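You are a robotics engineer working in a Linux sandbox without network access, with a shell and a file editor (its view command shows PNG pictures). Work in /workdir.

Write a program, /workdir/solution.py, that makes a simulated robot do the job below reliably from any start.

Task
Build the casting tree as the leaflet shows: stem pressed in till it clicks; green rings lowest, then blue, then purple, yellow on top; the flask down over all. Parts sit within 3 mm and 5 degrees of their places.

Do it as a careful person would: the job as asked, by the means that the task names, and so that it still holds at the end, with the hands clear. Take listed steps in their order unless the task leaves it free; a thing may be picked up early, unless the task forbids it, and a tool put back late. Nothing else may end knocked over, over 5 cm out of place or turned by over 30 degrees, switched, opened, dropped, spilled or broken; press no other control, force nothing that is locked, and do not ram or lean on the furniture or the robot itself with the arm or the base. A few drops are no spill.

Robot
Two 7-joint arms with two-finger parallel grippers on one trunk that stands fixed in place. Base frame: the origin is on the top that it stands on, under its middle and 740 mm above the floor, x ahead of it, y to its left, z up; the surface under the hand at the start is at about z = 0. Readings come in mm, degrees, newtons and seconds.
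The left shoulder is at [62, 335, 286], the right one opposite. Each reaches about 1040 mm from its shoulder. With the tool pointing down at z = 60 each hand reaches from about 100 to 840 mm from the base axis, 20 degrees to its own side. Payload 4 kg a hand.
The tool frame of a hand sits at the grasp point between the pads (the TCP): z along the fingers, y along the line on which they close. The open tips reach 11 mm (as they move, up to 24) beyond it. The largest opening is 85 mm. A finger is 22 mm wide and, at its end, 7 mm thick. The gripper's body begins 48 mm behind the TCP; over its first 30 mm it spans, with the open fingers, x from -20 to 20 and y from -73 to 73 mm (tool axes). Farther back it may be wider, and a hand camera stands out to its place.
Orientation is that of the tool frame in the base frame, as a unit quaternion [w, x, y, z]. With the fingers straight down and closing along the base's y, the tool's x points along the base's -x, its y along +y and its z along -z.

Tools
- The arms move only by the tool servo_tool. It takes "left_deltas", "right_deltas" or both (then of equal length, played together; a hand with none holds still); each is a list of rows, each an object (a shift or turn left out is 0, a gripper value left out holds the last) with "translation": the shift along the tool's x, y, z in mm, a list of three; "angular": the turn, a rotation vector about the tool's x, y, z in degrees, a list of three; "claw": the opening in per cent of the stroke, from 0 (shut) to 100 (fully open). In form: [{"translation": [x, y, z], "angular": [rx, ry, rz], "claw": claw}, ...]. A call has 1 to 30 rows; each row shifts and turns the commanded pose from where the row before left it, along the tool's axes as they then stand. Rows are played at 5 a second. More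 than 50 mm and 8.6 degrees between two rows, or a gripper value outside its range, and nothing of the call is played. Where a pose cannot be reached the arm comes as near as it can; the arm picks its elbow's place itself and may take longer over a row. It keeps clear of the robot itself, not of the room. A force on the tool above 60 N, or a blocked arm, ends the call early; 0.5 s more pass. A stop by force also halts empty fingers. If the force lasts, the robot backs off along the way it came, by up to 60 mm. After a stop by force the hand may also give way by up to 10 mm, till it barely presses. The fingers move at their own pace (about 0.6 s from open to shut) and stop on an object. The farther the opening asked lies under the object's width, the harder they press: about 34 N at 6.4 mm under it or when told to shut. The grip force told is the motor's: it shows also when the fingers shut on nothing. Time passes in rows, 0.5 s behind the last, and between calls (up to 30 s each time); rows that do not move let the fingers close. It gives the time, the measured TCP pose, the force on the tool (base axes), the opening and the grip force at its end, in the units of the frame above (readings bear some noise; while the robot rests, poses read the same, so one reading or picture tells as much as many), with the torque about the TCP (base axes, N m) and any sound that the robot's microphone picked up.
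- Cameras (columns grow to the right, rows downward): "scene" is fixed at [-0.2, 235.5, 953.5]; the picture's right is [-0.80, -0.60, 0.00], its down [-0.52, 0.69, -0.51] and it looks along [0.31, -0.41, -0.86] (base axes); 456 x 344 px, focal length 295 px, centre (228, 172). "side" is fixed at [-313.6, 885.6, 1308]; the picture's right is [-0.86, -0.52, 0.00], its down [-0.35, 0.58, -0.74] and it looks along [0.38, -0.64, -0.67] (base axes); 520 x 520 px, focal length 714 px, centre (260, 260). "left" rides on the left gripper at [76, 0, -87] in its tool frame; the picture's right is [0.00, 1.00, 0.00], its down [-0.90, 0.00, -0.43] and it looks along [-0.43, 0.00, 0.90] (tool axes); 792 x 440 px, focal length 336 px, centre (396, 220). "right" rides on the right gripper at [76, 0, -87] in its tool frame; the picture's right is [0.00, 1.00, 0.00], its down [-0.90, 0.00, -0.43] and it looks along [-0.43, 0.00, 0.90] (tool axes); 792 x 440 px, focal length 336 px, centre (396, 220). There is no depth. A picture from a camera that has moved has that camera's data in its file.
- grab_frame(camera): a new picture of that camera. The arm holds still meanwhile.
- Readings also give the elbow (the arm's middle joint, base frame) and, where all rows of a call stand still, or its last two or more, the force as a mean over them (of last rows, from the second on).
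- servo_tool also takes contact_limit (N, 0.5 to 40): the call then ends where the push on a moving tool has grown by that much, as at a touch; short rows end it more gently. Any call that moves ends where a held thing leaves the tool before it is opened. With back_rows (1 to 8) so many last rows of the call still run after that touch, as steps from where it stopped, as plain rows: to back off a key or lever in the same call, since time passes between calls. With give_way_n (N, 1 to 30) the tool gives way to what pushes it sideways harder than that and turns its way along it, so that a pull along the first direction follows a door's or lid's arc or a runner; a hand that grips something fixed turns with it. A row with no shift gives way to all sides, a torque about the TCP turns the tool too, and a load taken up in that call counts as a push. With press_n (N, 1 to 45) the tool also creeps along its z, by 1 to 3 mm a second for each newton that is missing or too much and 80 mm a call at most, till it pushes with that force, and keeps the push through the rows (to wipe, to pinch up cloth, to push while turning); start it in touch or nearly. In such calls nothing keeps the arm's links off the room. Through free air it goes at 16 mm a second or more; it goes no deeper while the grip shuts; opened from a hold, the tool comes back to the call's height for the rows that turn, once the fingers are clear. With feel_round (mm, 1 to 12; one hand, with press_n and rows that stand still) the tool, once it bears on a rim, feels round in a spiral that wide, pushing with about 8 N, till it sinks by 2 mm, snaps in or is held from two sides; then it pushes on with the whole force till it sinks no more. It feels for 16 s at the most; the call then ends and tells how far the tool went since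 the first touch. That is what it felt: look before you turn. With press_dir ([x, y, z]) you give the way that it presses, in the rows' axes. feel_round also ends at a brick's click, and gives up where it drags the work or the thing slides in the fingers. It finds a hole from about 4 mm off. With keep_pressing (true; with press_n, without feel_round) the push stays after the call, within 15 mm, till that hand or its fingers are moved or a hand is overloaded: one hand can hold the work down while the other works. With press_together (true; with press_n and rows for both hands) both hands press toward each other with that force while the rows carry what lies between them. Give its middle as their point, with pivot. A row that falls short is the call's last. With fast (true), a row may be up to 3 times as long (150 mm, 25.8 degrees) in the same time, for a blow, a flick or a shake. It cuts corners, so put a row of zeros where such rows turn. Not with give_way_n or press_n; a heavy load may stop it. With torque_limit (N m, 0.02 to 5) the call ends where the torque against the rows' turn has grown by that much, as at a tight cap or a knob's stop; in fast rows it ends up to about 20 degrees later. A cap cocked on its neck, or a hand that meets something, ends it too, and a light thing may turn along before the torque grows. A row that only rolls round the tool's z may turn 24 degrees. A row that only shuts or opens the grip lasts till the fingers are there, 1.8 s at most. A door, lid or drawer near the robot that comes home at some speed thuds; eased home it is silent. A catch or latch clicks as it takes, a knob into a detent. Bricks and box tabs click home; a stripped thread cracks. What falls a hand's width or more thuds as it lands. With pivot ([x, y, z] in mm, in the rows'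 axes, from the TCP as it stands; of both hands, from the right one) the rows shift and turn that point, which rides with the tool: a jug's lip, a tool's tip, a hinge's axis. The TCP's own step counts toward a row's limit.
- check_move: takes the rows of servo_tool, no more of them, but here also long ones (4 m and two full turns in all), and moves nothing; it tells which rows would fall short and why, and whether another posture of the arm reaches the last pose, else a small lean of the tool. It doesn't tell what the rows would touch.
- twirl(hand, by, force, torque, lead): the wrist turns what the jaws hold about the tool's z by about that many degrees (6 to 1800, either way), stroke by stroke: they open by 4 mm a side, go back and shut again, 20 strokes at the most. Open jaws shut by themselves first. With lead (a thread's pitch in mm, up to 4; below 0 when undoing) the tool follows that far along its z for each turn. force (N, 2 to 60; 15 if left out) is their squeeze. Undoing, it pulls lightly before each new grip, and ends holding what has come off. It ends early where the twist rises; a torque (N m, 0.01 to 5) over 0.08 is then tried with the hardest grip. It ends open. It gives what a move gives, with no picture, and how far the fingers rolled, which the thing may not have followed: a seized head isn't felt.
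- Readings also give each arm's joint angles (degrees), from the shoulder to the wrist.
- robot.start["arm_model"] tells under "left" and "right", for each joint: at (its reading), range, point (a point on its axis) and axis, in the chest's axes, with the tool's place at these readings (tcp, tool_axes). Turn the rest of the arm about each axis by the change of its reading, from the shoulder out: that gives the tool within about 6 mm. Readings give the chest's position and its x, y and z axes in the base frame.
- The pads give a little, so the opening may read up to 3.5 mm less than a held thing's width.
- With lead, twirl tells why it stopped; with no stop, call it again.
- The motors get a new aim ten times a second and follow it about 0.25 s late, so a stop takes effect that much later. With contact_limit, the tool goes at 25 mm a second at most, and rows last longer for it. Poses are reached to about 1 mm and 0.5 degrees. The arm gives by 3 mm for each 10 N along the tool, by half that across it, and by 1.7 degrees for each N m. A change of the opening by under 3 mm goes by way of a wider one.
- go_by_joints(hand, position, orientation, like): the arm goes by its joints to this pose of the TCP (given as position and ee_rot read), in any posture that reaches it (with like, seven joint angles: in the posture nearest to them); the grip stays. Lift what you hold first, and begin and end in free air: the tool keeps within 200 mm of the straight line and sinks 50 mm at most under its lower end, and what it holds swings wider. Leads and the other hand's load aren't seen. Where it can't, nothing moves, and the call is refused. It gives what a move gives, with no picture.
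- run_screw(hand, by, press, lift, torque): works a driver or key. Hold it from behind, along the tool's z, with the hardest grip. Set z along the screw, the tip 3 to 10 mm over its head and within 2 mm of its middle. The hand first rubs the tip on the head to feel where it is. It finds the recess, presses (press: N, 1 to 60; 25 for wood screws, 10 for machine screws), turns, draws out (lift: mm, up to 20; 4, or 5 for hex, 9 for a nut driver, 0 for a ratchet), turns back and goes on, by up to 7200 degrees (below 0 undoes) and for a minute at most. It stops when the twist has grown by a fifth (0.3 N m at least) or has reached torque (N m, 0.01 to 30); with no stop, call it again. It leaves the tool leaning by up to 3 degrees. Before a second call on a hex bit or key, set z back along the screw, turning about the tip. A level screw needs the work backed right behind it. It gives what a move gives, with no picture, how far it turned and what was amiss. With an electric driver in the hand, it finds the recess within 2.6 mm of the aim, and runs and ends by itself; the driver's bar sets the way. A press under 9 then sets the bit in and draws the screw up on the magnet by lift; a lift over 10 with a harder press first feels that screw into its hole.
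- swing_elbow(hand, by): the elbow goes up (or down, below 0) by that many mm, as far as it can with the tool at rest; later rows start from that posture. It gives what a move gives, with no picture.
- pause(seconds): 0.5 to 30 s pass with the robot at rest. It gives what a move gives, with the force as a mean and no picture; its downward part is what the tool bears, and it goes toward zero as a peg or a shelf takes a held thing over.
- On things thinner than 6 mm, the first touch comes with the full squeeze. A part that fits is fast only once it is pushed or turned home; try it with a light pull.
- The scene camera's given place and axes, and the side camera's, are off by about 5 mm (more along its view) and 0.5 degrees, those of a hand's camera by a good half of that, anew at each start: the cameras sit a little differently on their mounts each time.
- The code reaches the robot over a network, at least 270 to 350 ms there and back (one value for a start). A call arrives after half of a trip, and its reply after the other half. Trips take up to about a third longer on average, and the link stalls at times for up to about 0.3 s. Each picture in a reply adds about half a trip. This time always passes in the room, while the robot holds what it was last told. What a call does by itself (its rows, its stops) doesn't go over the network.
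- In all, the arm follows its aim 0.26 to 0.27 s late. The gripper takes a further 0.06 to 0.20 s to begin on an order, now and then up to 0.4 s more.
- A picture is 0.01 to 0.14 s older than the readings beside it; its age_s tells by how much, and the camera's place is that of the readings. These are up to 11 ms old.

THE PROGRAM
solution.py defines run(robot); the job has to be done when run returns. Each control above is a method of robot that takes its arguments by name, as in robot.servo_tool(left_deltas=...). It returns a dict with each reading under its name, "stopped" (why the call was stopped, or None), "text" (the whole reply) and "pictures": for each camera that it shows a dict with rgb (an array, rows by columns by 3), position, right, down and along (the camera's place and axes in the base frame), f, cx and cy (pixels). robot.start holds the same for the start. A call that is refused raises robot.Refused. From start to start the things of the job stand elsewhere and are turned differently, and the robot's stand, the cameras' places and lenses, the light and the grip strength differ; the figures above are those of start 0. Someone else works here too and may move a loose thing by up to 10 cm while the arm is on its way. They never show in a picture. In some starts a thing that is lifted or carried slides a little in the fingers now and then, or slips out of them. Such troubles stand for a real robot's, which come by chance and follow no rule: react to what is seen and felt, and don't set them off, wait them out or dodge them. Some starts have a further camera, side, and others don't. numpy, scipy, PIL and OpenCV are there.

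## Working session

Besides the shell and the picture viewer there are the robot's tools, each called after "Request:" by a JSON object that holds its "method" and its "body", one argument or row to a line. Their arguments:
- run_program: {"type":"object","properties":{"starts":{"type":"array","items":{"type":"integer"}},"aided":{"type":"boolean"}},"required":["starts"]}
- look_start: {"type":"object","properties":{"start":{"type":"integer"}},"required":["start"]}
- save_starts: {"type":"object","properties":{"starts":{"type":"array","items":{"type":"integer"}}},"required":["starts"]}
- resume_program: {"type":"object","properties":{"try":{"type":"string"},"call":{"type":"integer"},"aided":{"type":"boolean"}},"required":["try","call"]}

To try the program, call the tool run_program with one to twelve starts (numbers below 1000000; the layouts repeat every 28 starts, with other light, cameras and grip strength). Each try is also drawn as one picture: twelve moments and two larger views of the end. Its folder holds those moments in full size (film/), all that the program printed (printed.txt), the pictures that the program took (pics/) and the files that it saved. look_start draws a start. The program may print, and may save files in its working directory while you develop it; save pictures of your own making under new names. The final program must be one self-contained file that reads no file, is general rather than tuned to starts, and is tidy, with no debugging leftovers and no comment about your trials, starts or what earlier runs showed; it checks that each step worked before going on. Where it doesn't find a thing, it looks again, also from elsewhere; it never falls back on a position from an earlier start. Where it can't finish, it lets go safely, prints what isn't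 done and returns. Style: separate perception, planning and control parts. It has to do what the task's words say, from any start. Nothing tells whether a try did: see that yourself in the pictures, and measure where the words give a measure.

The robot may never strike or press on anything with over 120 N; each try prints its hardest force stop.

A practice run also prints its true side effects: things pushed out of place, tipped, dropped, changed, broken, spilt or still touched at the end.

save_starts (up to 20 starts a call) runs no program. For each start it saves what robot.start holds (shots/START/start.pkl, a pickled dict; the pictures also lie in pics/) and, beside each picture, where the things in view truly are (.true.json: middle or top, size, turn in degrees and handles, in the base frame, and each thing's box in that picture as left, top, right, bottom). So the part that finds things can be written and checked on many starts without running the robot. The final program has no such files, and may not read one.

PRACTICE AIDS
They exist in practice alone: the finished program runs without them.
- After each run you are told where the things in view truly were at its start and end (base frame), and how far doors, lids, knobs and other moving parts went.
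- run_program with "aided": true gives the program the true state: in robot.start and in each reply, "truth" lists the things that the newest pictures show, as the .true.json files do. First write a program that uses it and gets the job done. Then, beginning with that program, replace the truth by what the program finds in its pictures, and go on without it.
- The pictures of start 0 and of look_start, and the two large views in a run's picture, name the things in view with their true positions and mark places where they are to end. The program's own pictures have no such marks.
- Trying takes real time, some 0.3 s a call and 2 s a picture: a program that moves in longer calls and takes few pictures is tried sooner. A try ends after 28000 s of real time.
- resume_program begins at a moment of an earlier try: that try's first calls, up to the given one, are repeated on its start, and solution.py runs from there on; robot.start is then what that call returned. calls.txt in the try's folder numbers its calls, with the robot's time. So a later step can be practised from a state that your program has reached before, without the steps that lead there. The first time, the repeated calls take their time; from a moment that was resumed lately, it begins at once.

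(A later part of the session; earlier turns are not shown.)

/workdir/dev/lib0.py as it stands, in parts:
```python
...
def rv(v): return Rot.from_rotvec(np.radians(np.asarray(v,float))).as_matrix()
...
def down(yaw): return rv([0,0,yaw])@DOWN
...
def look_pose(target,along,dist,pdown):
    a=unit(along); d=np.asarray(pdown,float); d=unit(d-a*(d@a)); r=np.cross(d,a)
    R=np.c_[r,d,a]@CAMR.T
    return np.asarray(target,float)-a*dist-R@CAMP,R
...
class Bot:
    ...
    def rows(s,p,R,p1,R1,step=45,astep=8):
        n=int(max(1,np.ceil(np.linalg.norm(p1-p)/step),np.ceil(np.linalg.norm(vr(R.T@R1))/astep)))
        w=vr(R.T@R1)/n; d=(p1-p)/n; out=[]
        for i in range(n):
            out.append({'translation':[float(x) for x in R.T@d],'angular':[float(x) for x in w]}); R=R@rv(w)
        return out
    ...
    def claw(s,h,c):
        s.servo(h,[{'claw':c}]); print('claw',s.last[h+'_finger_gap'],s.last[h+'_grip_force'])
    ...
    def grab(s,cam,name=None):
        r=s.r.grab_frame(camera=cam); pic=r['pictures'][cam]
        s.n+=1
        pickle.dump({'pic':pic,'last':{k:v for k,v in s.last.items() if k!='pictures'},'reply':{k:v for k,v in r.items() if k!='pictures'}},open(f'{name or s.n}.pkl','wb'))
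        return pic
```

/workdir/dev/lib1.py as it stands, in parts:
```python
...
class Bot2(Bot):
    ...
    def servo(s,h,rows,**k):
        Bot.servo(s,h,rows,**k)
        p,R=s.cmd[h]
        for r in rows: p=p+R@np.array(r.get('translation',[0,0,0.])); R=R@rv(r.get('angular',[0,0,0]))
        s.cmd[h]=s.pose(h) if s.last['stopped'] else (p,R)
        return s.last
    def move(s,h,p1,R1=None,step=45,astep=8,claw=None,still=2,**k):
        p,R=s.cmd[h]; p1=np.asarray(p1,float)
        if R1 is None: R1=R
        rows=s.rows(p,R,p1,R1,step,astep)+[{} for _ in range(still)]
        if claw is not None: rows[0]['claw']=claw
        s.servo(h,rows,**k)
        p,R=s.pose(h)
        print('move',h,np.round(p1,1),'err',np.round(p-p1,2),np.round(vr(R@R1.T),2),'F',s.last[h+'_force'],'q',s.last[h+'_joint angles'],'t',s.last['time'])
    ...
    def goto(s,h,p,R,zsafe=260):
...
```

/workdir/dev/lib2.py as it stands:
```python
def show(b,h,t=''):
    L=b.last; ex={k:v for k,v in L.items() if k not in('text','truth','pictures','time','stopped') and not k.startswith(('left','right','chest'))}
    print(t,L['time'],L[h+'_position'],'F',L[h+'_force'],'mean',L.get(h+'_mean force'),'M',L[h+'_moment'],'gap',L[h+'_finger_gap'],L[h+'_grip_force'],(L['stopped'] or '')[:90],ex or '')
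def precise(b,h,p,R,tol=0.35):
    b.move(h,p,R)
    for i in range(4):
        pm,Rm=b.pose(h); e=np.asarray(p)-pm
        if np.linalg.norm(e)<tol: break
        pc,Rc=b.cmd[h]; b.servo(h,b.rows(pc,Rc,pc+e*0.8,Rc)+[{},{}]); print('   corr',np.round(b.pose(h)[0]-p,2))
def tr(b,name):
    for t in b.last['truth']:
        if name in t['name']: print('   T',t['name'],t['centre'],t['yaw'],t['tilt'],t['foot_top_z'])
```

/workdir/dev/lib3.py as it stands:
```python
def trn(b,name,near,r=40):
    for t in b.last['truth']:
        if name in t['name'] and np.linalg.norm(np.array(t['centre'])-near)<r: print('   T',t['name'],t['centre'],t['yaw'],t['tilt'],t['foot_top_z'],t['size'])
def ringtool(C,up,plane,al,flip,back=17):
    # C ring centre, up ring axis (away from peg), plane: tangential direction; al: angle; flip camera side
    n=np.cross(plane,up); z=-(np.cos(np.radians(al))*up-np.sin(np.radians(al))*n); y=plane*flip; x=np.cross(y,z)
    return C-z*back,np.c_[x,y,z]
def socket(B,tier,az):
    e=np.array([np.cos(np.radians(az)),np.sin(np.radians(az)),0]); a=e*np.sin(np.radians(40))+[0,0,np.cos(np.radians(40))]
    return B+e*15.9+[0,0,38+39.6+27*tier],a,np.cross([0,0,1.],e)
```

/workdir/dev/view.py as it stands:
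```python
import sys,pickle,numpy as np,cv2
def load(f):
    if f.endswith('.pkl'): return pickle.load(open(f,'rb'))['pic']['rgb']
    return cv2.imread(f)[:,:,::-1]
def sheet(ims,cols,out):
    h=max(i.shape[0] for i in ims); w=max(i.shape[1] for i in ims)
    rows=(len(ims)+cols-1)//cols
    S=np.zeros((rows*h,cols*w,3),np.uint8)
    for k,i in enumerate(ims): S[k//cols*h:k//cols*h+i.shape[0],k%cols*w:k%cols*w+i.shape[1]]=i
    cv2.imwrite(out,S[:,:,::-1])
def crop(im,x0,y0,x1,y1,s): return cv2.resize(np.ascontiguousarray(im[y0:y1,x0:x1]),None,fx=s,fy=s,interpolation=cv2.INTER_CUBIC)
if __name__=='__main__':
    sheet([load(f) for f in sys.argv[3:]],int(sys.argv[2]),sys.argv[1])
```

View /workdir/v/a.png

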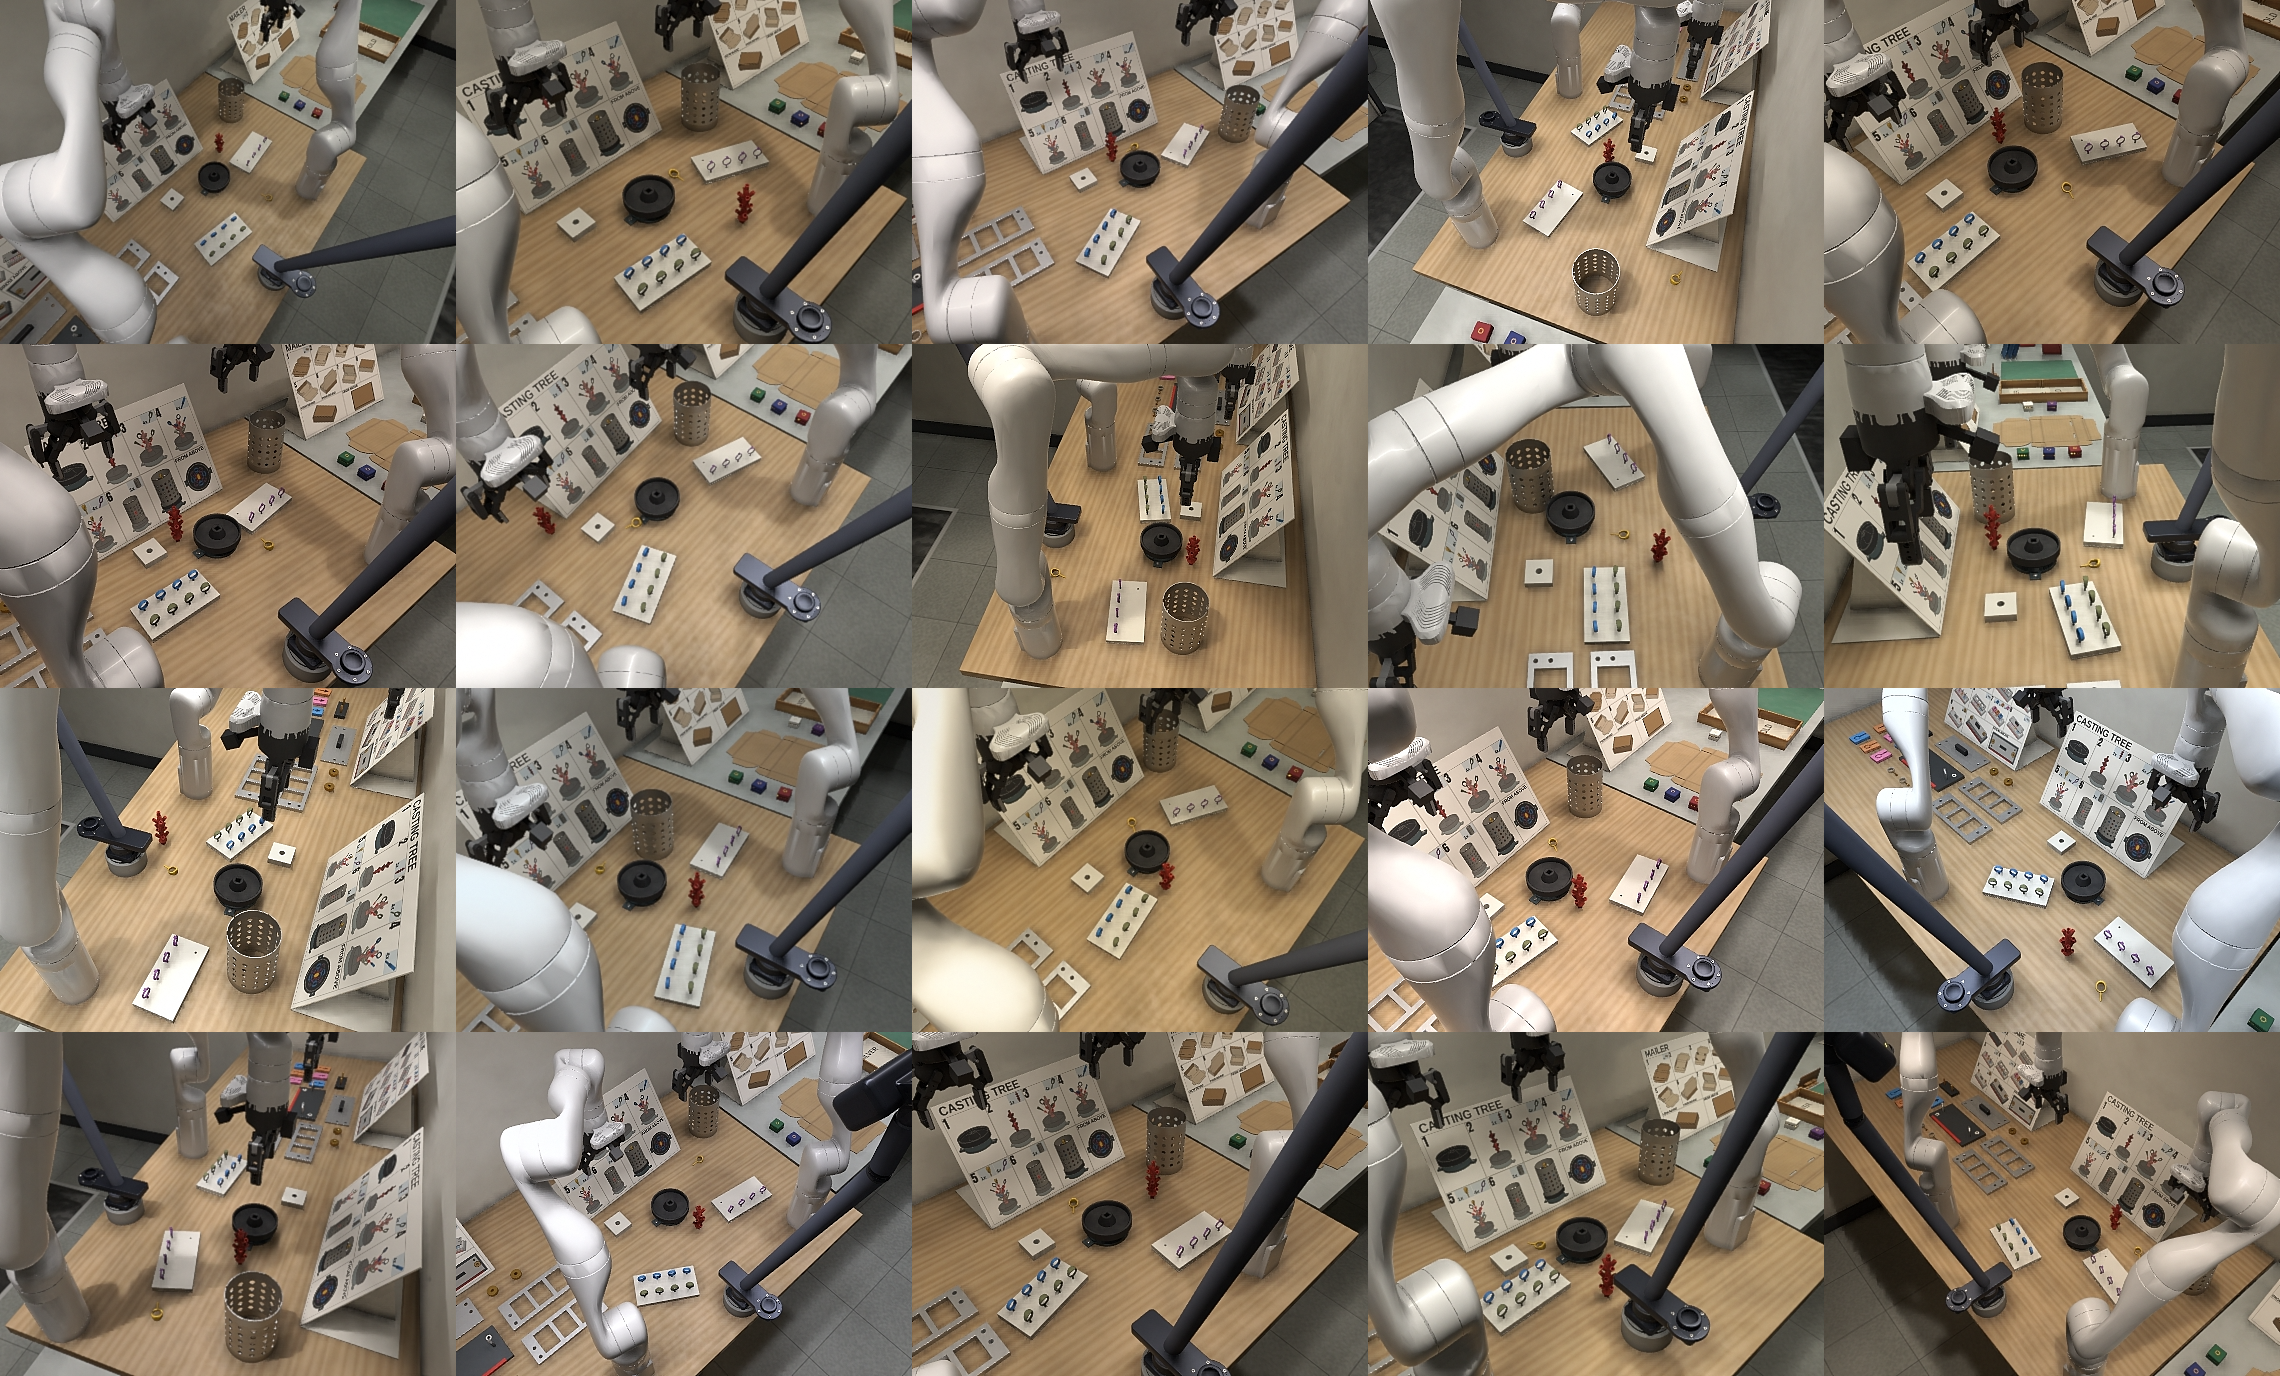

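View /workdir/v/b.png

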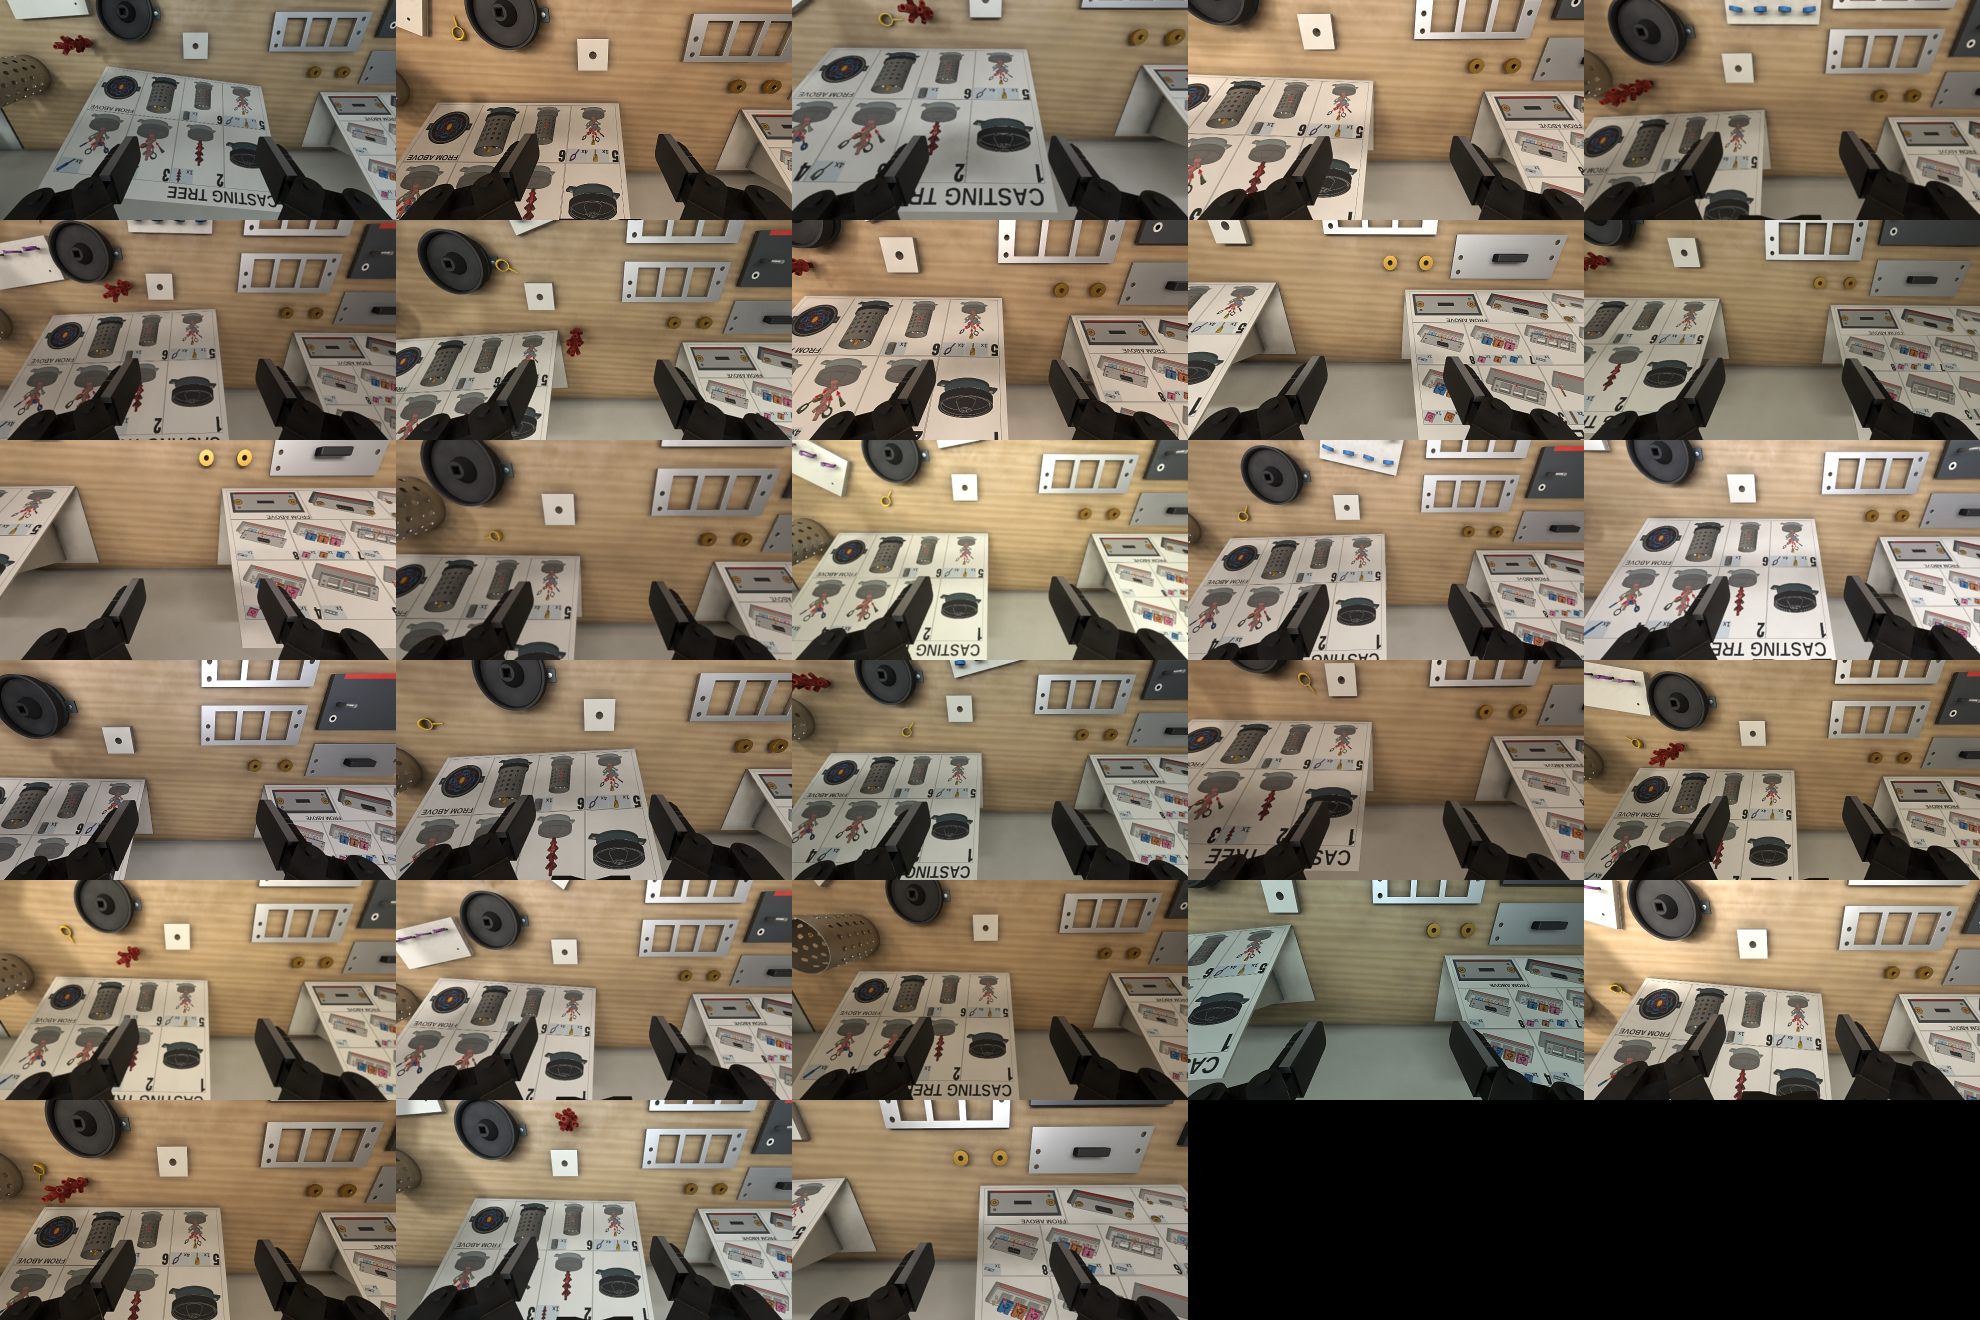

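```bash
cd /workdir; python - <<'EOF'
import json,glob,numpy as np
for s in range(28):
    seen={}
    for f in glob.glob(f'shots/{s}/pics/*.true.json'):
        for x in json.load(open(f))['things']: seen[x['name']]=x
    g=lambda n:(seen[n]['centre'][:2]+[seen[n]['yaw']]) if n in seen else None
    B=np.array(g('stem rest')[:2])-[70,150] if g('stem rest') else None
    d=lambda n: None if B is None or not g(n) else int(np.linalg.norm(B-g(n)[:2]))
    c=seen.get('crest ring pattern')
    print(s,'B',B,'crest',g('crest ring pattern'),c and (c['centre'][2],c['tilt']),d('crest ring pattern'),'stem',g('wax stem'),d('wax stem'),'flask',g('casting flask'),d('casting flask'),'leaf',g('casting tree leaflet'))
EOF
cd dev; python view.py ../v/a.png 2 ../runs/009_start0/f{0,1,2,3}.pkl
```

```text
0 B None crest [161.0, -209.0, -85.0] (4.0, 83) None stem [412.0, -265.0, -146.0] None flask [492.0, -448.0, 159.0] None leaf [593.0, -40.0, -98.0]
1 B [349. -50.] crest [371.0, -160.0, 95.0] (4.0, 83) 112 stem [169.0, -160.0, -176.0] 210 flask [486.0, -365.0, 53.0] 343 leaf None
2 B None crest [453.0, -189.0, 1.0] (4.0, 83) None stem [443.0, -113.0, -138.0] None flask [329.0, -510.0, 92.0] None leaf [604.0, -123.0, -90.0]
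3 B [349. -50.] crest [597.0, -273.0, -22.0] (4.0, 83) 333 stem [313.0, 27.0, -44.0] 85 flask [415.0, -383.0, 22.0] 339 leaf [603.0, -12.0, -92.0]
4 B None crest [221.0, -102.0, 70.0] (4.0, 83) None stem [453.0, -105.0, -156.0] None flask [428.0, -238.0, 17.0] None leaf [626.0, -57.0, -87.0]
5 B None crest [269.0, -141.0, -97.0] (4.0, 83) None stem [417.0, 22.0, 155.0] None flask [513.0, -360.0, 105.0] None leaf None
6 B None crest [359.0, 37.0, -28.0] (7.0, 76) None stem [507.0, 179.0, 84.0] None flask [433.0, -306.0, -95.0] None leaf [616.0, -74.0, -86.0]
7 B None crest [42.0, -136.0, -105.0] (4.0, 83) None stem [387.0, -40.0, 176.0] None flask [385.0, -258.0, 157.0] None leaf [546.0, 133.0, -91.0]
8 B None crest [235.0, -3.0, -99.0] (4.0, 83) None stem [154.0, 70.0, 26.0] None flask [441.0, -127.0, 59.0] None leaf [623.0, -50.0, -90.0]
9 B None crest [180.0, -19.0, -83.0] (4.0, 83) None stem [387.0, -96.0, 28.0] None flask [389.0, -244.0, -152.0] None leaf [573.0, -50.0, -90.0]
10 B None crest [113.0, 13.0, 71.0] (4.0, 83) None stem [58.0, 91.0, -8.0] None flask [390.0, -183.0, -103.0] None leaf None
11 B [349. -50.] crest [479.0, -53.0, -166.0] (4.0, 83) 130 stem [216.0, -76.0, 161.0] 135 flask [410.0, -185.0, -13.0] 148 leaf None
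12 B None crest [446.0, -202.0, 57.0] (4.0, 83) None stem [255.0, -110.0, -67.0] None flask [551.0, -449.0, -11.0] None leaf None
13 B None crest [434.0, -164.0, 59.0] (4.0, 83) None stem [248.0, -42.0, 147.0] None flask [469.0, -351.0, 34.0] None leaf [593.0, -15.0, -88.0]
14 B None crest [169.0, -175.0, 131.0] (4.0, 83) None stem [181.0, -58.0, -45.0] None flask [452.0, -262.0, -151.0] None leaf [587.0, 163.0, -90.0]
15 B None crest [224.0, -244.0, 26.0] (4.0, 83) None stem [348.0, -62.0, 110.0] None flask [429.0, -235.0, -161.0] None leaf [616.0, 30.0, -91.0]
16 B [349. -50.] crest [436.0, -248.0, 1.0] (4.0, 83) 216 stem [249.0, -74.0, -155.0] 102 flask [536.0, -370.0, -179.0] 370 leaf [597.0, -26.0, -87.0]
17 B None crest [469.0, -139.0, 51.0] (4.0, 83) None stem [361.0, -309.0, 40.0] None flask [441.0, -433.0, 116.0] None leaf [631.0, -160.0, -90.0]
18 B None crest [325.0, 25.0, -62.0] (4.0, 83) None stem [109.0, 2.0, -56.0] None flask [337.0, -398.0, -77.0] None leaf [497.0, -54.0, -91.0]
19 B None crest [442.0, -157.0, 149.0] (4.0, 83) None stem [454.0, -37.0, 143.0] None flask [491.0, -314.0, 98.0] None leaf None
20 B None crest [416.0, -172.0, -76.0] (4.0, 83) None stem [454.0, -7.0, 160.0] None flask [514.0, -357.0, 58.0] None leaf [628.0, -35.0, -91.0]
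21 B None crest [203.0, -104.0, -99.0] (4.0, 83) None stem [245.0, -26.0, -67.0] None flask [558.0, -336.0, 118.0] None leaf [602.0, 10.0, -94.0]
22 B None crest [413.0, -402.0, 103.0] (4.0, 83) None stem [247.0, -106.0, -116.0] None flask [436.0, -275.0, 40.0] None leaf None
23 B [299.   0.] crest [161.0, -47.0, -162.0] (4.0, 83) 145 stem [292.0, 123.0, 25.0] 123 flask [496.0, -352.0, 162.0] 403 leaf [538.0, -47.0, -85.0]
24 B [349. -50.] crest [533.0, -233.0, -43.0] (4.0, 83) 259 stem [209.0, -120.0, -138.0] 156 flask [559.0, -374.0, 80.0] 386 leaf None
25 B [349. -50.] crest [444.0, -195.0, -117.0] (4.0, 83) 173 stem [461.0, -100.0, 170.0] 122 flask [446.0, -291.0, 83.0] 259 leaf [623.0, -6.0, -90.0]
26 B None crest [116.0, -137.0, 73.0] (4.0, 83) None stem [333.0, 120.0, -71.0] None flask [436.0, -311.0, -95.0] None leaf [611.0, 65.0, -91.0]
27 B None crest [162.0, -260.0, 110.0] (4.0, 83) None stem [231.0, 114.0, -141.0] None flask [438.0, -111.0, -111.0] None leaf None
```

View /workdir/v/a.png

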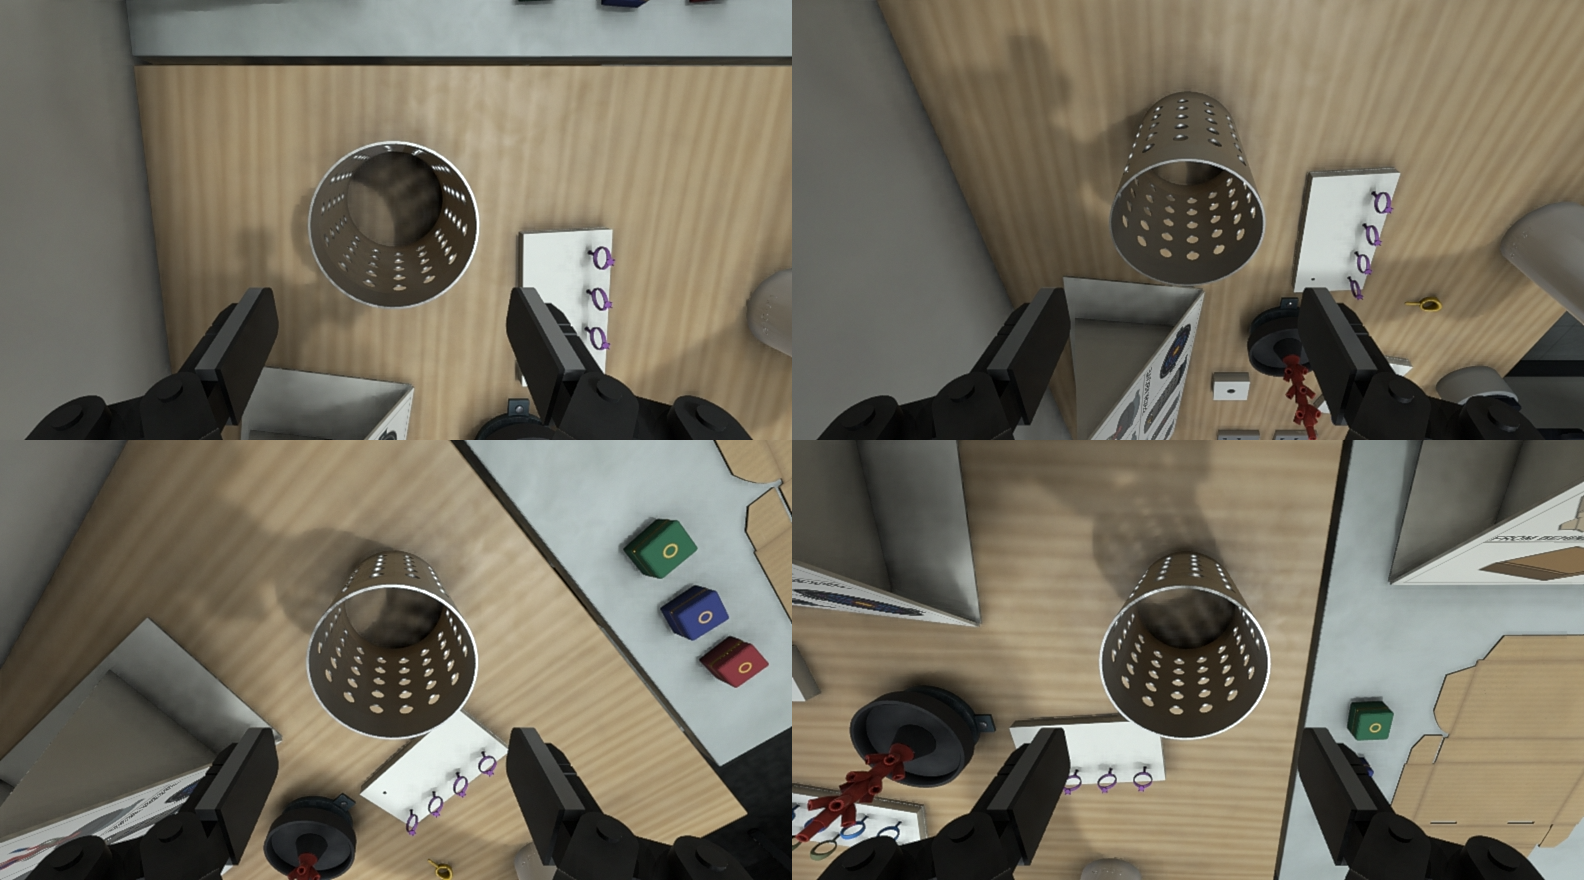

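```bash
cd /workdir; cat > dev/e9.py <<'EOF'
def run(robot):
    b=Bot2(robot); np.set_printoptions(suppress=True); h='right'
    B=np.array([348.8,-149.95,0]); Z=np.array([0,0,1.])
    b.goto(h,[330,-100,300],down(180)); b.claw(h,35)
    p,R=look_pose([330,-100,400],[0,-1,-.1],380,[0,0,1]); b.goto('left',p,R); b.grab('left','side35')
    b.claw(h,100); b.grab('left','side100')
    b.move(h,[330,-100,300],down(90)); b.grab('left','front100'); b.claw(h,35); b.grab('left','front35'); b.claw(h,0); b.grab('left','front0')
    b.move(h,[330,-100,300],down(250)); b.grab('left','cam')
    b.goto('left',[350,450,350],down(-90))
    b.claw(h,38)
    for be in(0,20,45):
        R=rv([be,0,0])@down(-90) if False else rv([0,be,0])@down(0)
        R=rv([0,0,100])@R
        P=np.array([470,-270,45.]); 
        if be==0: b.goto(h,P,R,230)
        else: b.move(h,P,R)
        b.servo(h,b.rows(P,R,P-[0,0,30],R,step=1.5),contact_limit=4); b.last=robot.pause(seconds=.5); show(b,h,f'touch{be}'); print(R)
        b.move(h,P,R)
    b.move(h,P+[0,0,200],R)
    F=np.array([492,-448,0.]); e=np.array([1.,0,0]); R=down(90)
    b.goto(h,F+e*50+[0,0,200],R,240); b.claw(h,25); b.grab(h,'fpre')
    b.move(h,F+e*50+[0,0,148],R); b.grab(h,'fat'); b.claw(h,0); show(b,h,'grip'); tr(b,'flask')
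    b.move(h,F+e*50+[0,0,148+60],R); show(b,h,'lift'); b.grab(h,'flift'); tr(b,'flask')
    b.move(h,F+e*50+[0,0,148+200],R,step=25); b.move(h,B+e*50+[0,0,348],R,step=25); show(b,h,'over'); b.grab(h,'fover'); tr(b,'flask')
    b.move(h,B+e*50+[0,0,148+110],R,step=10); show(b,h,'mid'); b.grab(h,'fmid'); tr(b,'flask')
    b.move(h,B+e*50+[0,0,148+52],R,step=10); show(b,h,'low'); b.grab(h,'flow'); tr(b,'flask')
    for k in range(16):
        b.servo(h,[{'translation':[0,0,2]},{},{}]); show(b,h,f'in{k}')
        if b.last[h+'_force'][2]>22: break
    b.grab(h,'fin'); tr(b,'flask'); b.claw(h,20); b.move(h,B+e*50+[0,0,270],R); b.grab(h,'fout'); tr(b,'flask')
EOF
cat dev/lib0.py dev/lib1.py dev/lib2.py dev/lib3.py dev/e9.py > solution.py; tail -3 runs/011_start0/calls.txt
```

```text
119 180.8 s grab_frame
120 183.3 s servo_tool
121 183.7 s grab_frame
```

Request:
{"method": "resume_program", "body": {
  "try": "010_start0",
  "call": 93,
  "aided": true
}}

```text
start 0: the program ran to its end; ended at 276 s after 69 calls; force stops 0; side effects: none; picture: runs/012_start0/film.png
truly, at the start (base frame, mm): signet ring pattern middle [184.0, 71.0, 26.0], turned -97.0 degrees; signet ring pattern middle [174.0, 30.0, 26.0], turned -109.0 degrees; signet ring pattern middle [164.0, -11.0, 26.0], turned -101.0 degrees; signet ring pattern middle [154.0, -52.0, 26.0], turned -113.0 degrees; plain band pattern middle [229.0, 60.0, 25.0], turned -97.0 degrees; plain band pattern middle [219.0, 19.0, 25.0], turned -109.0 degrees; plain band pattern middle [209.0, -22.0, 25.0], turned -101.0 degrees; plain band pattern middle [199.0, -63.0, 25.0], turned -113.0 degrees; claw ring pattern middle [285.0, -270.0, 26.0], turned -80.0 degrees; claw ring pattern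 middle [287.0, -312.0, 26.0], turned -92.0 degrees; crest ring pattern middle [161.0, -209.0, 4.0], turned -85.0 degrees; casting flask middle [492.0, -448.0, 76.0], turned 159.0 degrees; wax stem middle [412.0, -265.0, 58.0], turned -146.0 degrees; green case middle [359.0, -655.0, 13.0], turned -87.0 degrees; casting tree leaflet middle [593.0, -40.0, 133.0], turned -98.0 degrees; blue case middle [279.0, -650.0, 13.0], turned -94.0 degrees
truly, at the end (base frame, mm): signet ring pattern middle [184.0, 72.0, 26.0], turned -97.0 degrees; signet ring pattern middle [174.0, 31.0, 26.0], turned -109.0 degrees; signet ring pattern middle [332.0, -168.0, 86.0], turned -44.0 degrees; signet ring pattern middle [153.0, -52.0, 26.0], turned -113.0 degrees; plain band pattern middle [229.0, 61.0, 25.0], turned -97.0 degrees; plain band pattern middle [219.0, 20.0, 25.0], turned -109.0 degrees; plain band pattern middle [209.0, -21.0, 25.0], turned -101.0 degrees; plain band pattern middle [199.0, -62.0, 25.0], turned -113.0 degrees; claw ring pattern middle [285.0, -270.0, 26.0], turned -80.0 degrees; claw ring pattern middle [287.0, -312.0, 26.0], turned -92.0 degrees; claw ring pattern middle [290.0, -354.0, 26.0], turned -84.0 degrees; claw ring pattern middle [292.0, -396.0, 26.0], turned -96.0 degrees; crest ring pattern middle [161.0, -209.0, 4.0], turned -85.0 degrees; casting flask middle [350.0, -150.0, 110.0], turned 160.0 degrees; wax stem middle [349.0, -150.0, 96.0], turned -90.0 degrees; stem rest middle [419.0, 0.0, 9.0], turned -90.0 degrees
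n [-0.07, 0.02, -4.65] M [-0.01, -0.2, 0.04] gap 4.1 30.3  
   T casting flask [350.0, -151.0, 184.0] 160.0 1 [108.0, 261.0]
move right [ 398.8 -150.   200. ] err [ 0.5  -0.05 -0.2 ] [0.   0.   0.16] F [-0.4, 0.3, -4.6] q [20.9, 17.7, -8.8, 107.0, 3.2, 55.5, -121.0] t 247.1
low 247.1 [399.3, -150.0, 199.8] F [-0.4, 0.3, -4.6] mean [-0.39, 0.0, -4.52] M [0.01, -0.2, 0.03] gap 4.1 30.8  
   T casting flask [351.0, -150.0, 127.0] 160.0 1 [50.0, 203.0]
in0 249.2 [399.5, -150.1, 197.7] F [0.5, -0.2, -4.1] mean [-0.34, 0.15, -4.49] M [-0.03, -0.22, -0.01] gap 4.1 30.8  
in1 250.7 [399.2, -150.2, 195.2] F [0.3, -0.2, -4.2] mean [0.27, -0.1, -4.46] M [0.0, -0.22, -0.02] gap 4.1 30.3  
in2 252.2 [399.5, -150.1, 193.8] F [0.1, -0.7, -5.1] mean [-0.1, -0.15, -4.37] M [0.02, -0.22, 0.0] gap 4.1 30.8  
in3 253.7 [399.6, -149.8, 192.6] F [-0.7, -0.3, -1.2] mean [-1.06, 0.02, -1.01] M [0.03, -0.06, -0.02] gap 4.1 30.7  
in4 255.1 [398.9, -149.9, 189.3] F [-0.3, 0.6, -5.6] mean [-1.03, 0.13, -4.09] M [0.02, -0.07, -0.02] gap 4.1 30.9  
in5 256.6 [399.1, -149.6, 187.7] F [-0.7, 0.6, -3.7] mean [-1.13, -0.12, -3.62] M [0.0, -0.06, 0.02] gap 4.1 31.0  
in6 258.1 [398.9, -149.8, 185.5] F [-1.1, -0.3, -4.8] mean [-0.59, 0.19, -3.81] M [0.06, -0.1, 0.02] gap 4.1 31.0  
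in7 259.7 [398.8, -149.6, 183.7] F [-1.6, 0.1, -2.8] mean [-1.06, -0.18, -4.33] M [0.01, 0.07, -0.02] gap 4.1 30.6  
in8 261.2 [399.1, -149.2, 182.7] F [-0.4, 1.1, -0.4] mean [-0.38, 0.14, -1.13] M [-0.02, 0.03, 0.03] gap 4.1 30.6  
in9 262.7 [399.1, -149.3, 182.7] F [-1.2, -0.2, 4.9] mean [-1.26, -0.55, 4.47] M [0.02, 0.02, -0.02] gap 4.1 31.0  
in10 264.1 [399.2, -149.2, 182.7] F [-1.8, -0.9, 8.3] mean [-2.06, -0.98, 8.41] M [-0.11, 0.07, -0.04] gap 4.1 30.8  
in11 265.6 [399.5, -149.2, 182.7] F [-2.5, -1.2, 13.1] mean [-2.83, -1.6, 12.65] M [-0.09, 0.08, 0.05] gap 4.1 30.9  
in12 267.1 [399.6, -149.2, 182.7] F [-2.6, -1.3, 15.9] mean [-2.56, -1.01, 16.62] M [-0.12, 0.11, -0.02] gap 4.1 30.3  
in13 268.6 [400.0, -149.3, 182.9] F [-2.6, -2.1, 20.2] mean [-3.07, -1.61, 20.51] M [-0.1, 0.21, 0.0] gap 4.1 30.3  
in14 270.1 [400.3, -149.0, 182.8] F [-3.1, -3.0, 25.1] mean [-3.16, -3.33, 24.73] M [-0.15, 0.25, 0.02] gap 4.1 31.0  
   T casting flask [351.0, -150.0, 111.0] 160.0 1 [34.0, 187.0]
claw 16.9 0.0
move right [ 398.8 -150.   270. ] err [ 1.1  -0.05 -1.6 ] [0.08 0.08 0.16] F [-0.6, 0.8, -0.7] q [21.0, 13.2, -8.2, 99.0, 1.8, 68.0, -119.6] t 275.1
   T casting flask [350.0, -150.0, 110.0] 160.0 0 [34.0, 186.0]
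```

```bash
cd /workdir; cut -c1-170 runs/012_start0/printed.txt | grep -v '^   like' | head -70; cd dev; python view.py ../v/a.png 2 ../runs/012_start0/{side35,side100,front100,front35,front0,cam}.pkl;  python view.py ../v/b.png 2 ../runs/012_start0/{fpre,flift,fover,fmid,fin,fout}.pkl
```

```text
move right [ 313.3 -185.3  260. ] err [ 0.  -0.5 -0.2] [ 0.12  0.05 -0.09] F [-0.2, 0.0, -0.8] q [-57.1, 41.0, -123.2, 128.6, 47.3, 63.3, -40.6] t 141.2
joints right [ 330 -100  300] err [-0.5  0.1 -0.6] [0.   0.11 0.11] q [30.9, 7.9, -10.7, 99.6, 1.4, 72.7, -41.8] t 147.2 None
move right [ 330. -100.  300.] err [-0.5  0.1 -0.7] [0.   0.11 0.11] F [0.0, 0.2, 0.4] q [30.9, 7.9, -10.7, 99.6, 1.4, 72.7, -41.8] t 148.7
claw 30.4 0.2
joints left [330.  164.4 457.9] err [-0.3  -0.05 -0.09] [-0.17  0.03 -0.11] q [-9.7, -2.1, 10.4, 108.7, -54.0, 97.8, -65.3] t 163.1 None
move left [330.  164.4 457.9] err [-0.3  -0.05 -0.19] [-0.21 -0.01 -0.18] F [-0.5, -0.6, -0.1] q [-9.7, -2.1, 10.4, 108.7, -54.0, 97.8, -65.3] t 164.5
claw 85.3 0.0
move right [ 330. -100.  300.] err [-0.1 -0.2 -0.4] [-0.   -0.16  0.08] F [0.9, 0.3, -0.2] q [37.7, 7.5, -3.0, 99.9, 0.5, 72.6, -130.6] t 171.2
claw 29.5 0.1
claw 0.0 27.5
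move right [ 330. -100.  300.] err [ 0.2  0.3 -0.5] [-0.16  0.03  0.05] F [0.7, -0.8, -0.2] q [24.1, 8.5, -18.7, 99.3, 2.9, 72.8, 26.5] t 181.3
joints left [350 450 350] err [ 0.1  0.3 -0.4] [-0.08 -0.24 -0.  ] q [-11.6, 0.0, 11.4, 98.7, -0.2, 81.2, -66.9] t 185.8 None
move left [350. 450. 350.] err [ 0.   0.  -0.4] [-0.08 -0.24 -0.  ] F [0.1, -0.3, 0.2] q [-11.6, 0.0, 11.4, 98.7, -0.2, 81.2, -67.0] t 187.3
claw 32.0 0.1
joints right [ 470. -270.  230.] err [ 0.6  0.2 -0.4] [ 0.09 -0.07 -0.1 ] q [10.2, 18.7, 2.9, 98.8, -1.2, 62.5, -87.0] t 195.7 None
move right [ 470. -270.   45.] err [ 0.3 -0.1  0.3] [ 0.09 -0.07 -0.1 ] F [0.2, -0.4, -0.2] q [9.2, 36.6, 1.7, 112.2, -2.2, 31.2, -86.0] t 197.9
STOP stopped in row 17 (right hand): the force on the tool changed by as much as was asked; the commanded pose now lies on the row's line, as far along as the tool got
touch0 203.6 [470.0, -270.3, 23.3] F [0.0, -0.5, -0.1] mean [-0.18, 0.32, 0.09] M [-0.02, 0.0, -0.01] gap 32.0 0.1  
[[ 0.17364818 -0.98480775  0.        ]
 [-0.98480775 -0.17364818  0.        ]
 [ 0.          0.         -1.        ]]
move right [ 470. -270.   45.] err [ 0.6  0.2 -0.5] [-0.16 -0.01 -0.02] F [0.2, 0.0, -1.2] q [9.8, 36.7, 2.3, 112.0, -2.4, 31.3, -86.0] t 205.1
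move right [ 470. -270.   45.] err [ 0.2  0.3 -0.2] [-0.1  -0.17  0.33] F [-0.4, 0.5, -0.9] q [38.1, 41.0, 22.3, 111.4, 9.8, 33.7, -108.4] t 207.1
STOP stopped in row 3 (right hand): the force on the tool changed by as much as was asked; the commanded pose now lies on the row's line, as far along as the tool got
touch20 210.0 [470.3, -270.0, 44.1] F [0.4, 0.5, -0.1] mean [-0.05, 0.27, -0.12] M [0.0, -0.01, -0.01] gap 32.0 0.2  
[[ 0.16317591 -0.98480775  0.05939117]
 [-0.92541658 -0.17364818 -0.33682409]
 [ 0.34202014  0.         -0.93969262]]
move right [ 470. -270.   45.] err [0.1 0.  0.5] [-0.11 -0.09 -0.18] F [1.2, -0.1, 0.8] q [38.0, 41.1, 22.4, 111.1, 9.5, 34.1, -108.5] t 211.5
move right [ 470. -270.   45.] err [-0.9 -0.6  1.2] [ 0.27  0.11 -0.46] F [-2.1, -0.5, 2.5] q [59.0, 56.0, 35.7, 104.3, 16.3, 46.1, -125.8] t 213.5
STOP stopped in row 3 (right hand): the force on the tool changed by as much as was asked; the commanded pose now lies on the row's line, as far along as the tool got
touch45 216.3 [469.9, -269.7, 46.1] F [-0.2, -0.4, -0.2] mean [-0.17, 0.1, -0.14] M [-0.03, 0.01, 0.06] gap 32.0 0.0  
[[ 0.1227878  -0.98480775  0.1227878 ]
 [-0.69636424 -0.17364818 -0.69636424]
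 [ 0.70710678  0.         -0.70710678]]
move right [ 470. -270.   45.] err [-0.3 -0.3 -0.5] [-0.15 -0.12  0.14] F [-0.6, 0.2, 0.6] q [59.6, 56.6, 35.9, 104.4, 16.6, 45.6, -126.2] t 217.8
move right [ 470. -270.  245.] err [-0.7  0.6 -0.6] [-0.15 -0.12  0.14] F [-0.1, -1.0, 0.2] q [64.3, 34.5, 42.8, 97.9, 22.3, 69.5, -114.8] t 220.1
joints right [ 542. -448.  240.] err [0.  0.2 0.5] [-0.16  0.    0.16] q [-11.9, 28.3, 3.1, 81.5, -1.5, 70.2, -74.8] t 224.6 None
move right [ 542. -448.  200.] err [-0.5  0.9 -0.7] [-0.08  0.08  0.16] F [-0.2, -1.0, -0.3] q [-11.7, 30.5, 3.2, 85.9, -1.7, 63.7, -74.7] t 226.1
claw 20.8 0.0
move right [ 542. -448.  148.] err [-0.2 -0.2  0.6] [-0.16  0.    0.16] F [0.2, -0.3, -0.4] q [-11.7, 34.0, 3.4, 90.1, -2.2, 55.9, -74.2] t 229.5
claw 4.1 30.4
grip 231.6 [541.7, -447.9, 148.7] F [-0.8, 0.0, 0.3] mean [-0.2, 0.39, 0.08] M [-0.05, 0.08, -0.07] gap 4.1 30.4  
   T casting flask [493.0, -448.0, 76.0] 160.0 0 [0.0, 152.0]
move right [ 542. -448.  208.] err [ 0.4 -0.9  0.1] [0.   0.   0.16] F [1.2, 0.8, -3.7] q [-11.5, 30.1, 3.9, 84.7, -2.2, 65.2, -74.1] t 233.4
lift 233.4 [542.4, -448.9, 208.1] F [1.2, 0.8, -3.7] mean [-0.3, -0.14, -3.48] M [0.01, -0.16, 0.0] gap 4.1 30.6  
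   T casting flask [494.0, -449.0, 135.0] 160.0 1 [58.0, 212.0]
move right [ 542. -448.  348.] err [ 0.  -0.1  0.1] [0.   0.16 0.16] F [0.2, -0.4, -4.7] q [-11.0, 25.6, 5.1, 65.8, -2.2, 88.8, -74.3] t 236.4
move right [ 398.8 -150.   348. ] err [-0.3   0.55  0.6 ] [0.   0.   0.16] F [-0.6, -0.2, -3.7] q [22.5, 10.1, -6.6, 87.6, 1.1, 82.3, -119.1] t 240.5
over 240.5 [398.5, -149.4, 348.6] F [-0.6, -0.2, -3.7] mean [0.17, 0.17, -4.72] M [-0.04, -0.22, 0.02] gap 4.1 30.8  
   T casting flask [350.0, -150.0, 275.0] 160.0 1 [199.0, 352.0]
move right [ 398.8 -150.   258. ] err [ 0.1  -0.45 -0.4 ] [0.   0.   0.16] F [0.2, -0.4, -4.2] q [20.2, 13.7, -9.3, 100.5, 2.4, 66.0, -120.2] t 244.1
mid 244.1 [398.9, -150.4, 257.6] F [0.2, -0.4, -4.2] mean [-0.07, 0.02, -4.65] M [-0.01, -0.2, 0.04] gap 4.1 30.3  
   T casting flask [350.0, -151.0, 184.0] 160.0 1 [108.0, 261.0]
move right [ 398.8 -150.   200. ] err [ 0.5  -0.05 -0.2 ] [0.   0.   0.16] F [-0.4, 0.3, -4.6] q [20.9, 17.7, -8.8, 107.0, 3.2, 55.5, -121.0] t 247.1
low 247.1 [399.3, -150.0, 199.8] F [-0.4, 0.3, -4.6] mean [-0.39, 0.0, -4.52] M [0.01, -0.2, 0.03] gap 4.1 30.8  
   T casting flask [351.0, -150.0, 127.0] 160.0 1 [50.0, 203.0]
in0 249.2 [399.5, -150.1, 197.7] F [0.5, -0.2, -4.1] mean [-0.34, 0.15, -4.49] M [-0.03, -0.22, -0.01] gap 4.1 30.8  
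in1 250.7 [399.2, -150.2, 195.2] F [0.3, -0.2, -4.2] mean [0.27, -0.1, -4.46] M [0.0, -0.22, -0.02] gap 4.1 30.3  
in2 252.2 [399.5, -150.1, 193.8] F [0.1, -0.7, -5.1] mean [-0.1, -0.15, -4.37] M [0.02, -0.22, 0.0] gap 4.1 30.8  
in3 253.7 [399.6, -149.8, 192.6] F [-0.7, -0.3, -1.2] mean [-1.06, 0.02, -1.01] M [0.03, -0.06, -0.02] gap 4.1 30.7  
in4 255.1 [398.9, -149.9, 189.3] F [-0.3, 0.6, -5.6] mean [-1.03, 0.13, -4.09] M [0.02, -0.07, -0.02] gap 4.1 30.9  
in5 256.6 [399.1, -149.6, 187.7] F [-0.7, 0.6, -3.7] mean [-1.13, -0.12, -3.62] M [0.0, -0.06, 0.02] gap 4.1 31.0  
in6 258.1 [398.9, -149.8, 185.5] F [-1.1, -0.3, -4.8] mean [-0.59, 0.19, -3.81] M [0.06, -0.1, 0.02] gap 4.1 31.0  
in7 259.7 [398.8, -149.6, 183.7] F [-1.6, 0.1, -2.8] mean [-1.06, -0.18, -4.33] M [0.01, 0.07, -0.02] gap 4.1 30.6  
in8 261.2 [399.1, -149.2, 182.7] F [-0.4, 1.1, -0.4] mean [-0.38, 0.14, -1.13] M [-0.02, 0.03, 0.03] gap 4.1 30.6  
in9 262.7 [399.1, -149.3, 182.7] F [-1.2, -0.2, 4.9] mean [-1.26, -0.55, 4.47] M [0.02, 0.02, -0.02] gap 4.1 31.0  
in10 264.1 [399.2, -149.2, 182.7] F [-1.8, -0.9, 8.3] mean [-2.06, -0.98, 8.41] M [-0.11, 0.07, -0.04] gap 4.1 30.8  
in11 265.6 [399.5, -149.2, 182.7] F [-2.5, -1.2, 13.1] mean [-2.83, -1.6, 12.65] M [-0.09, 0.08, 0.05] gap 4.1 30.9  
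in12 267.1 [399.6, -149.2, 182.7] F [-2.6, -1.3, 15.9] mean [-2.56, -1.01, 16.62] M [-0.12, 0.11, -0.02] gap 4.1 30.3  
```

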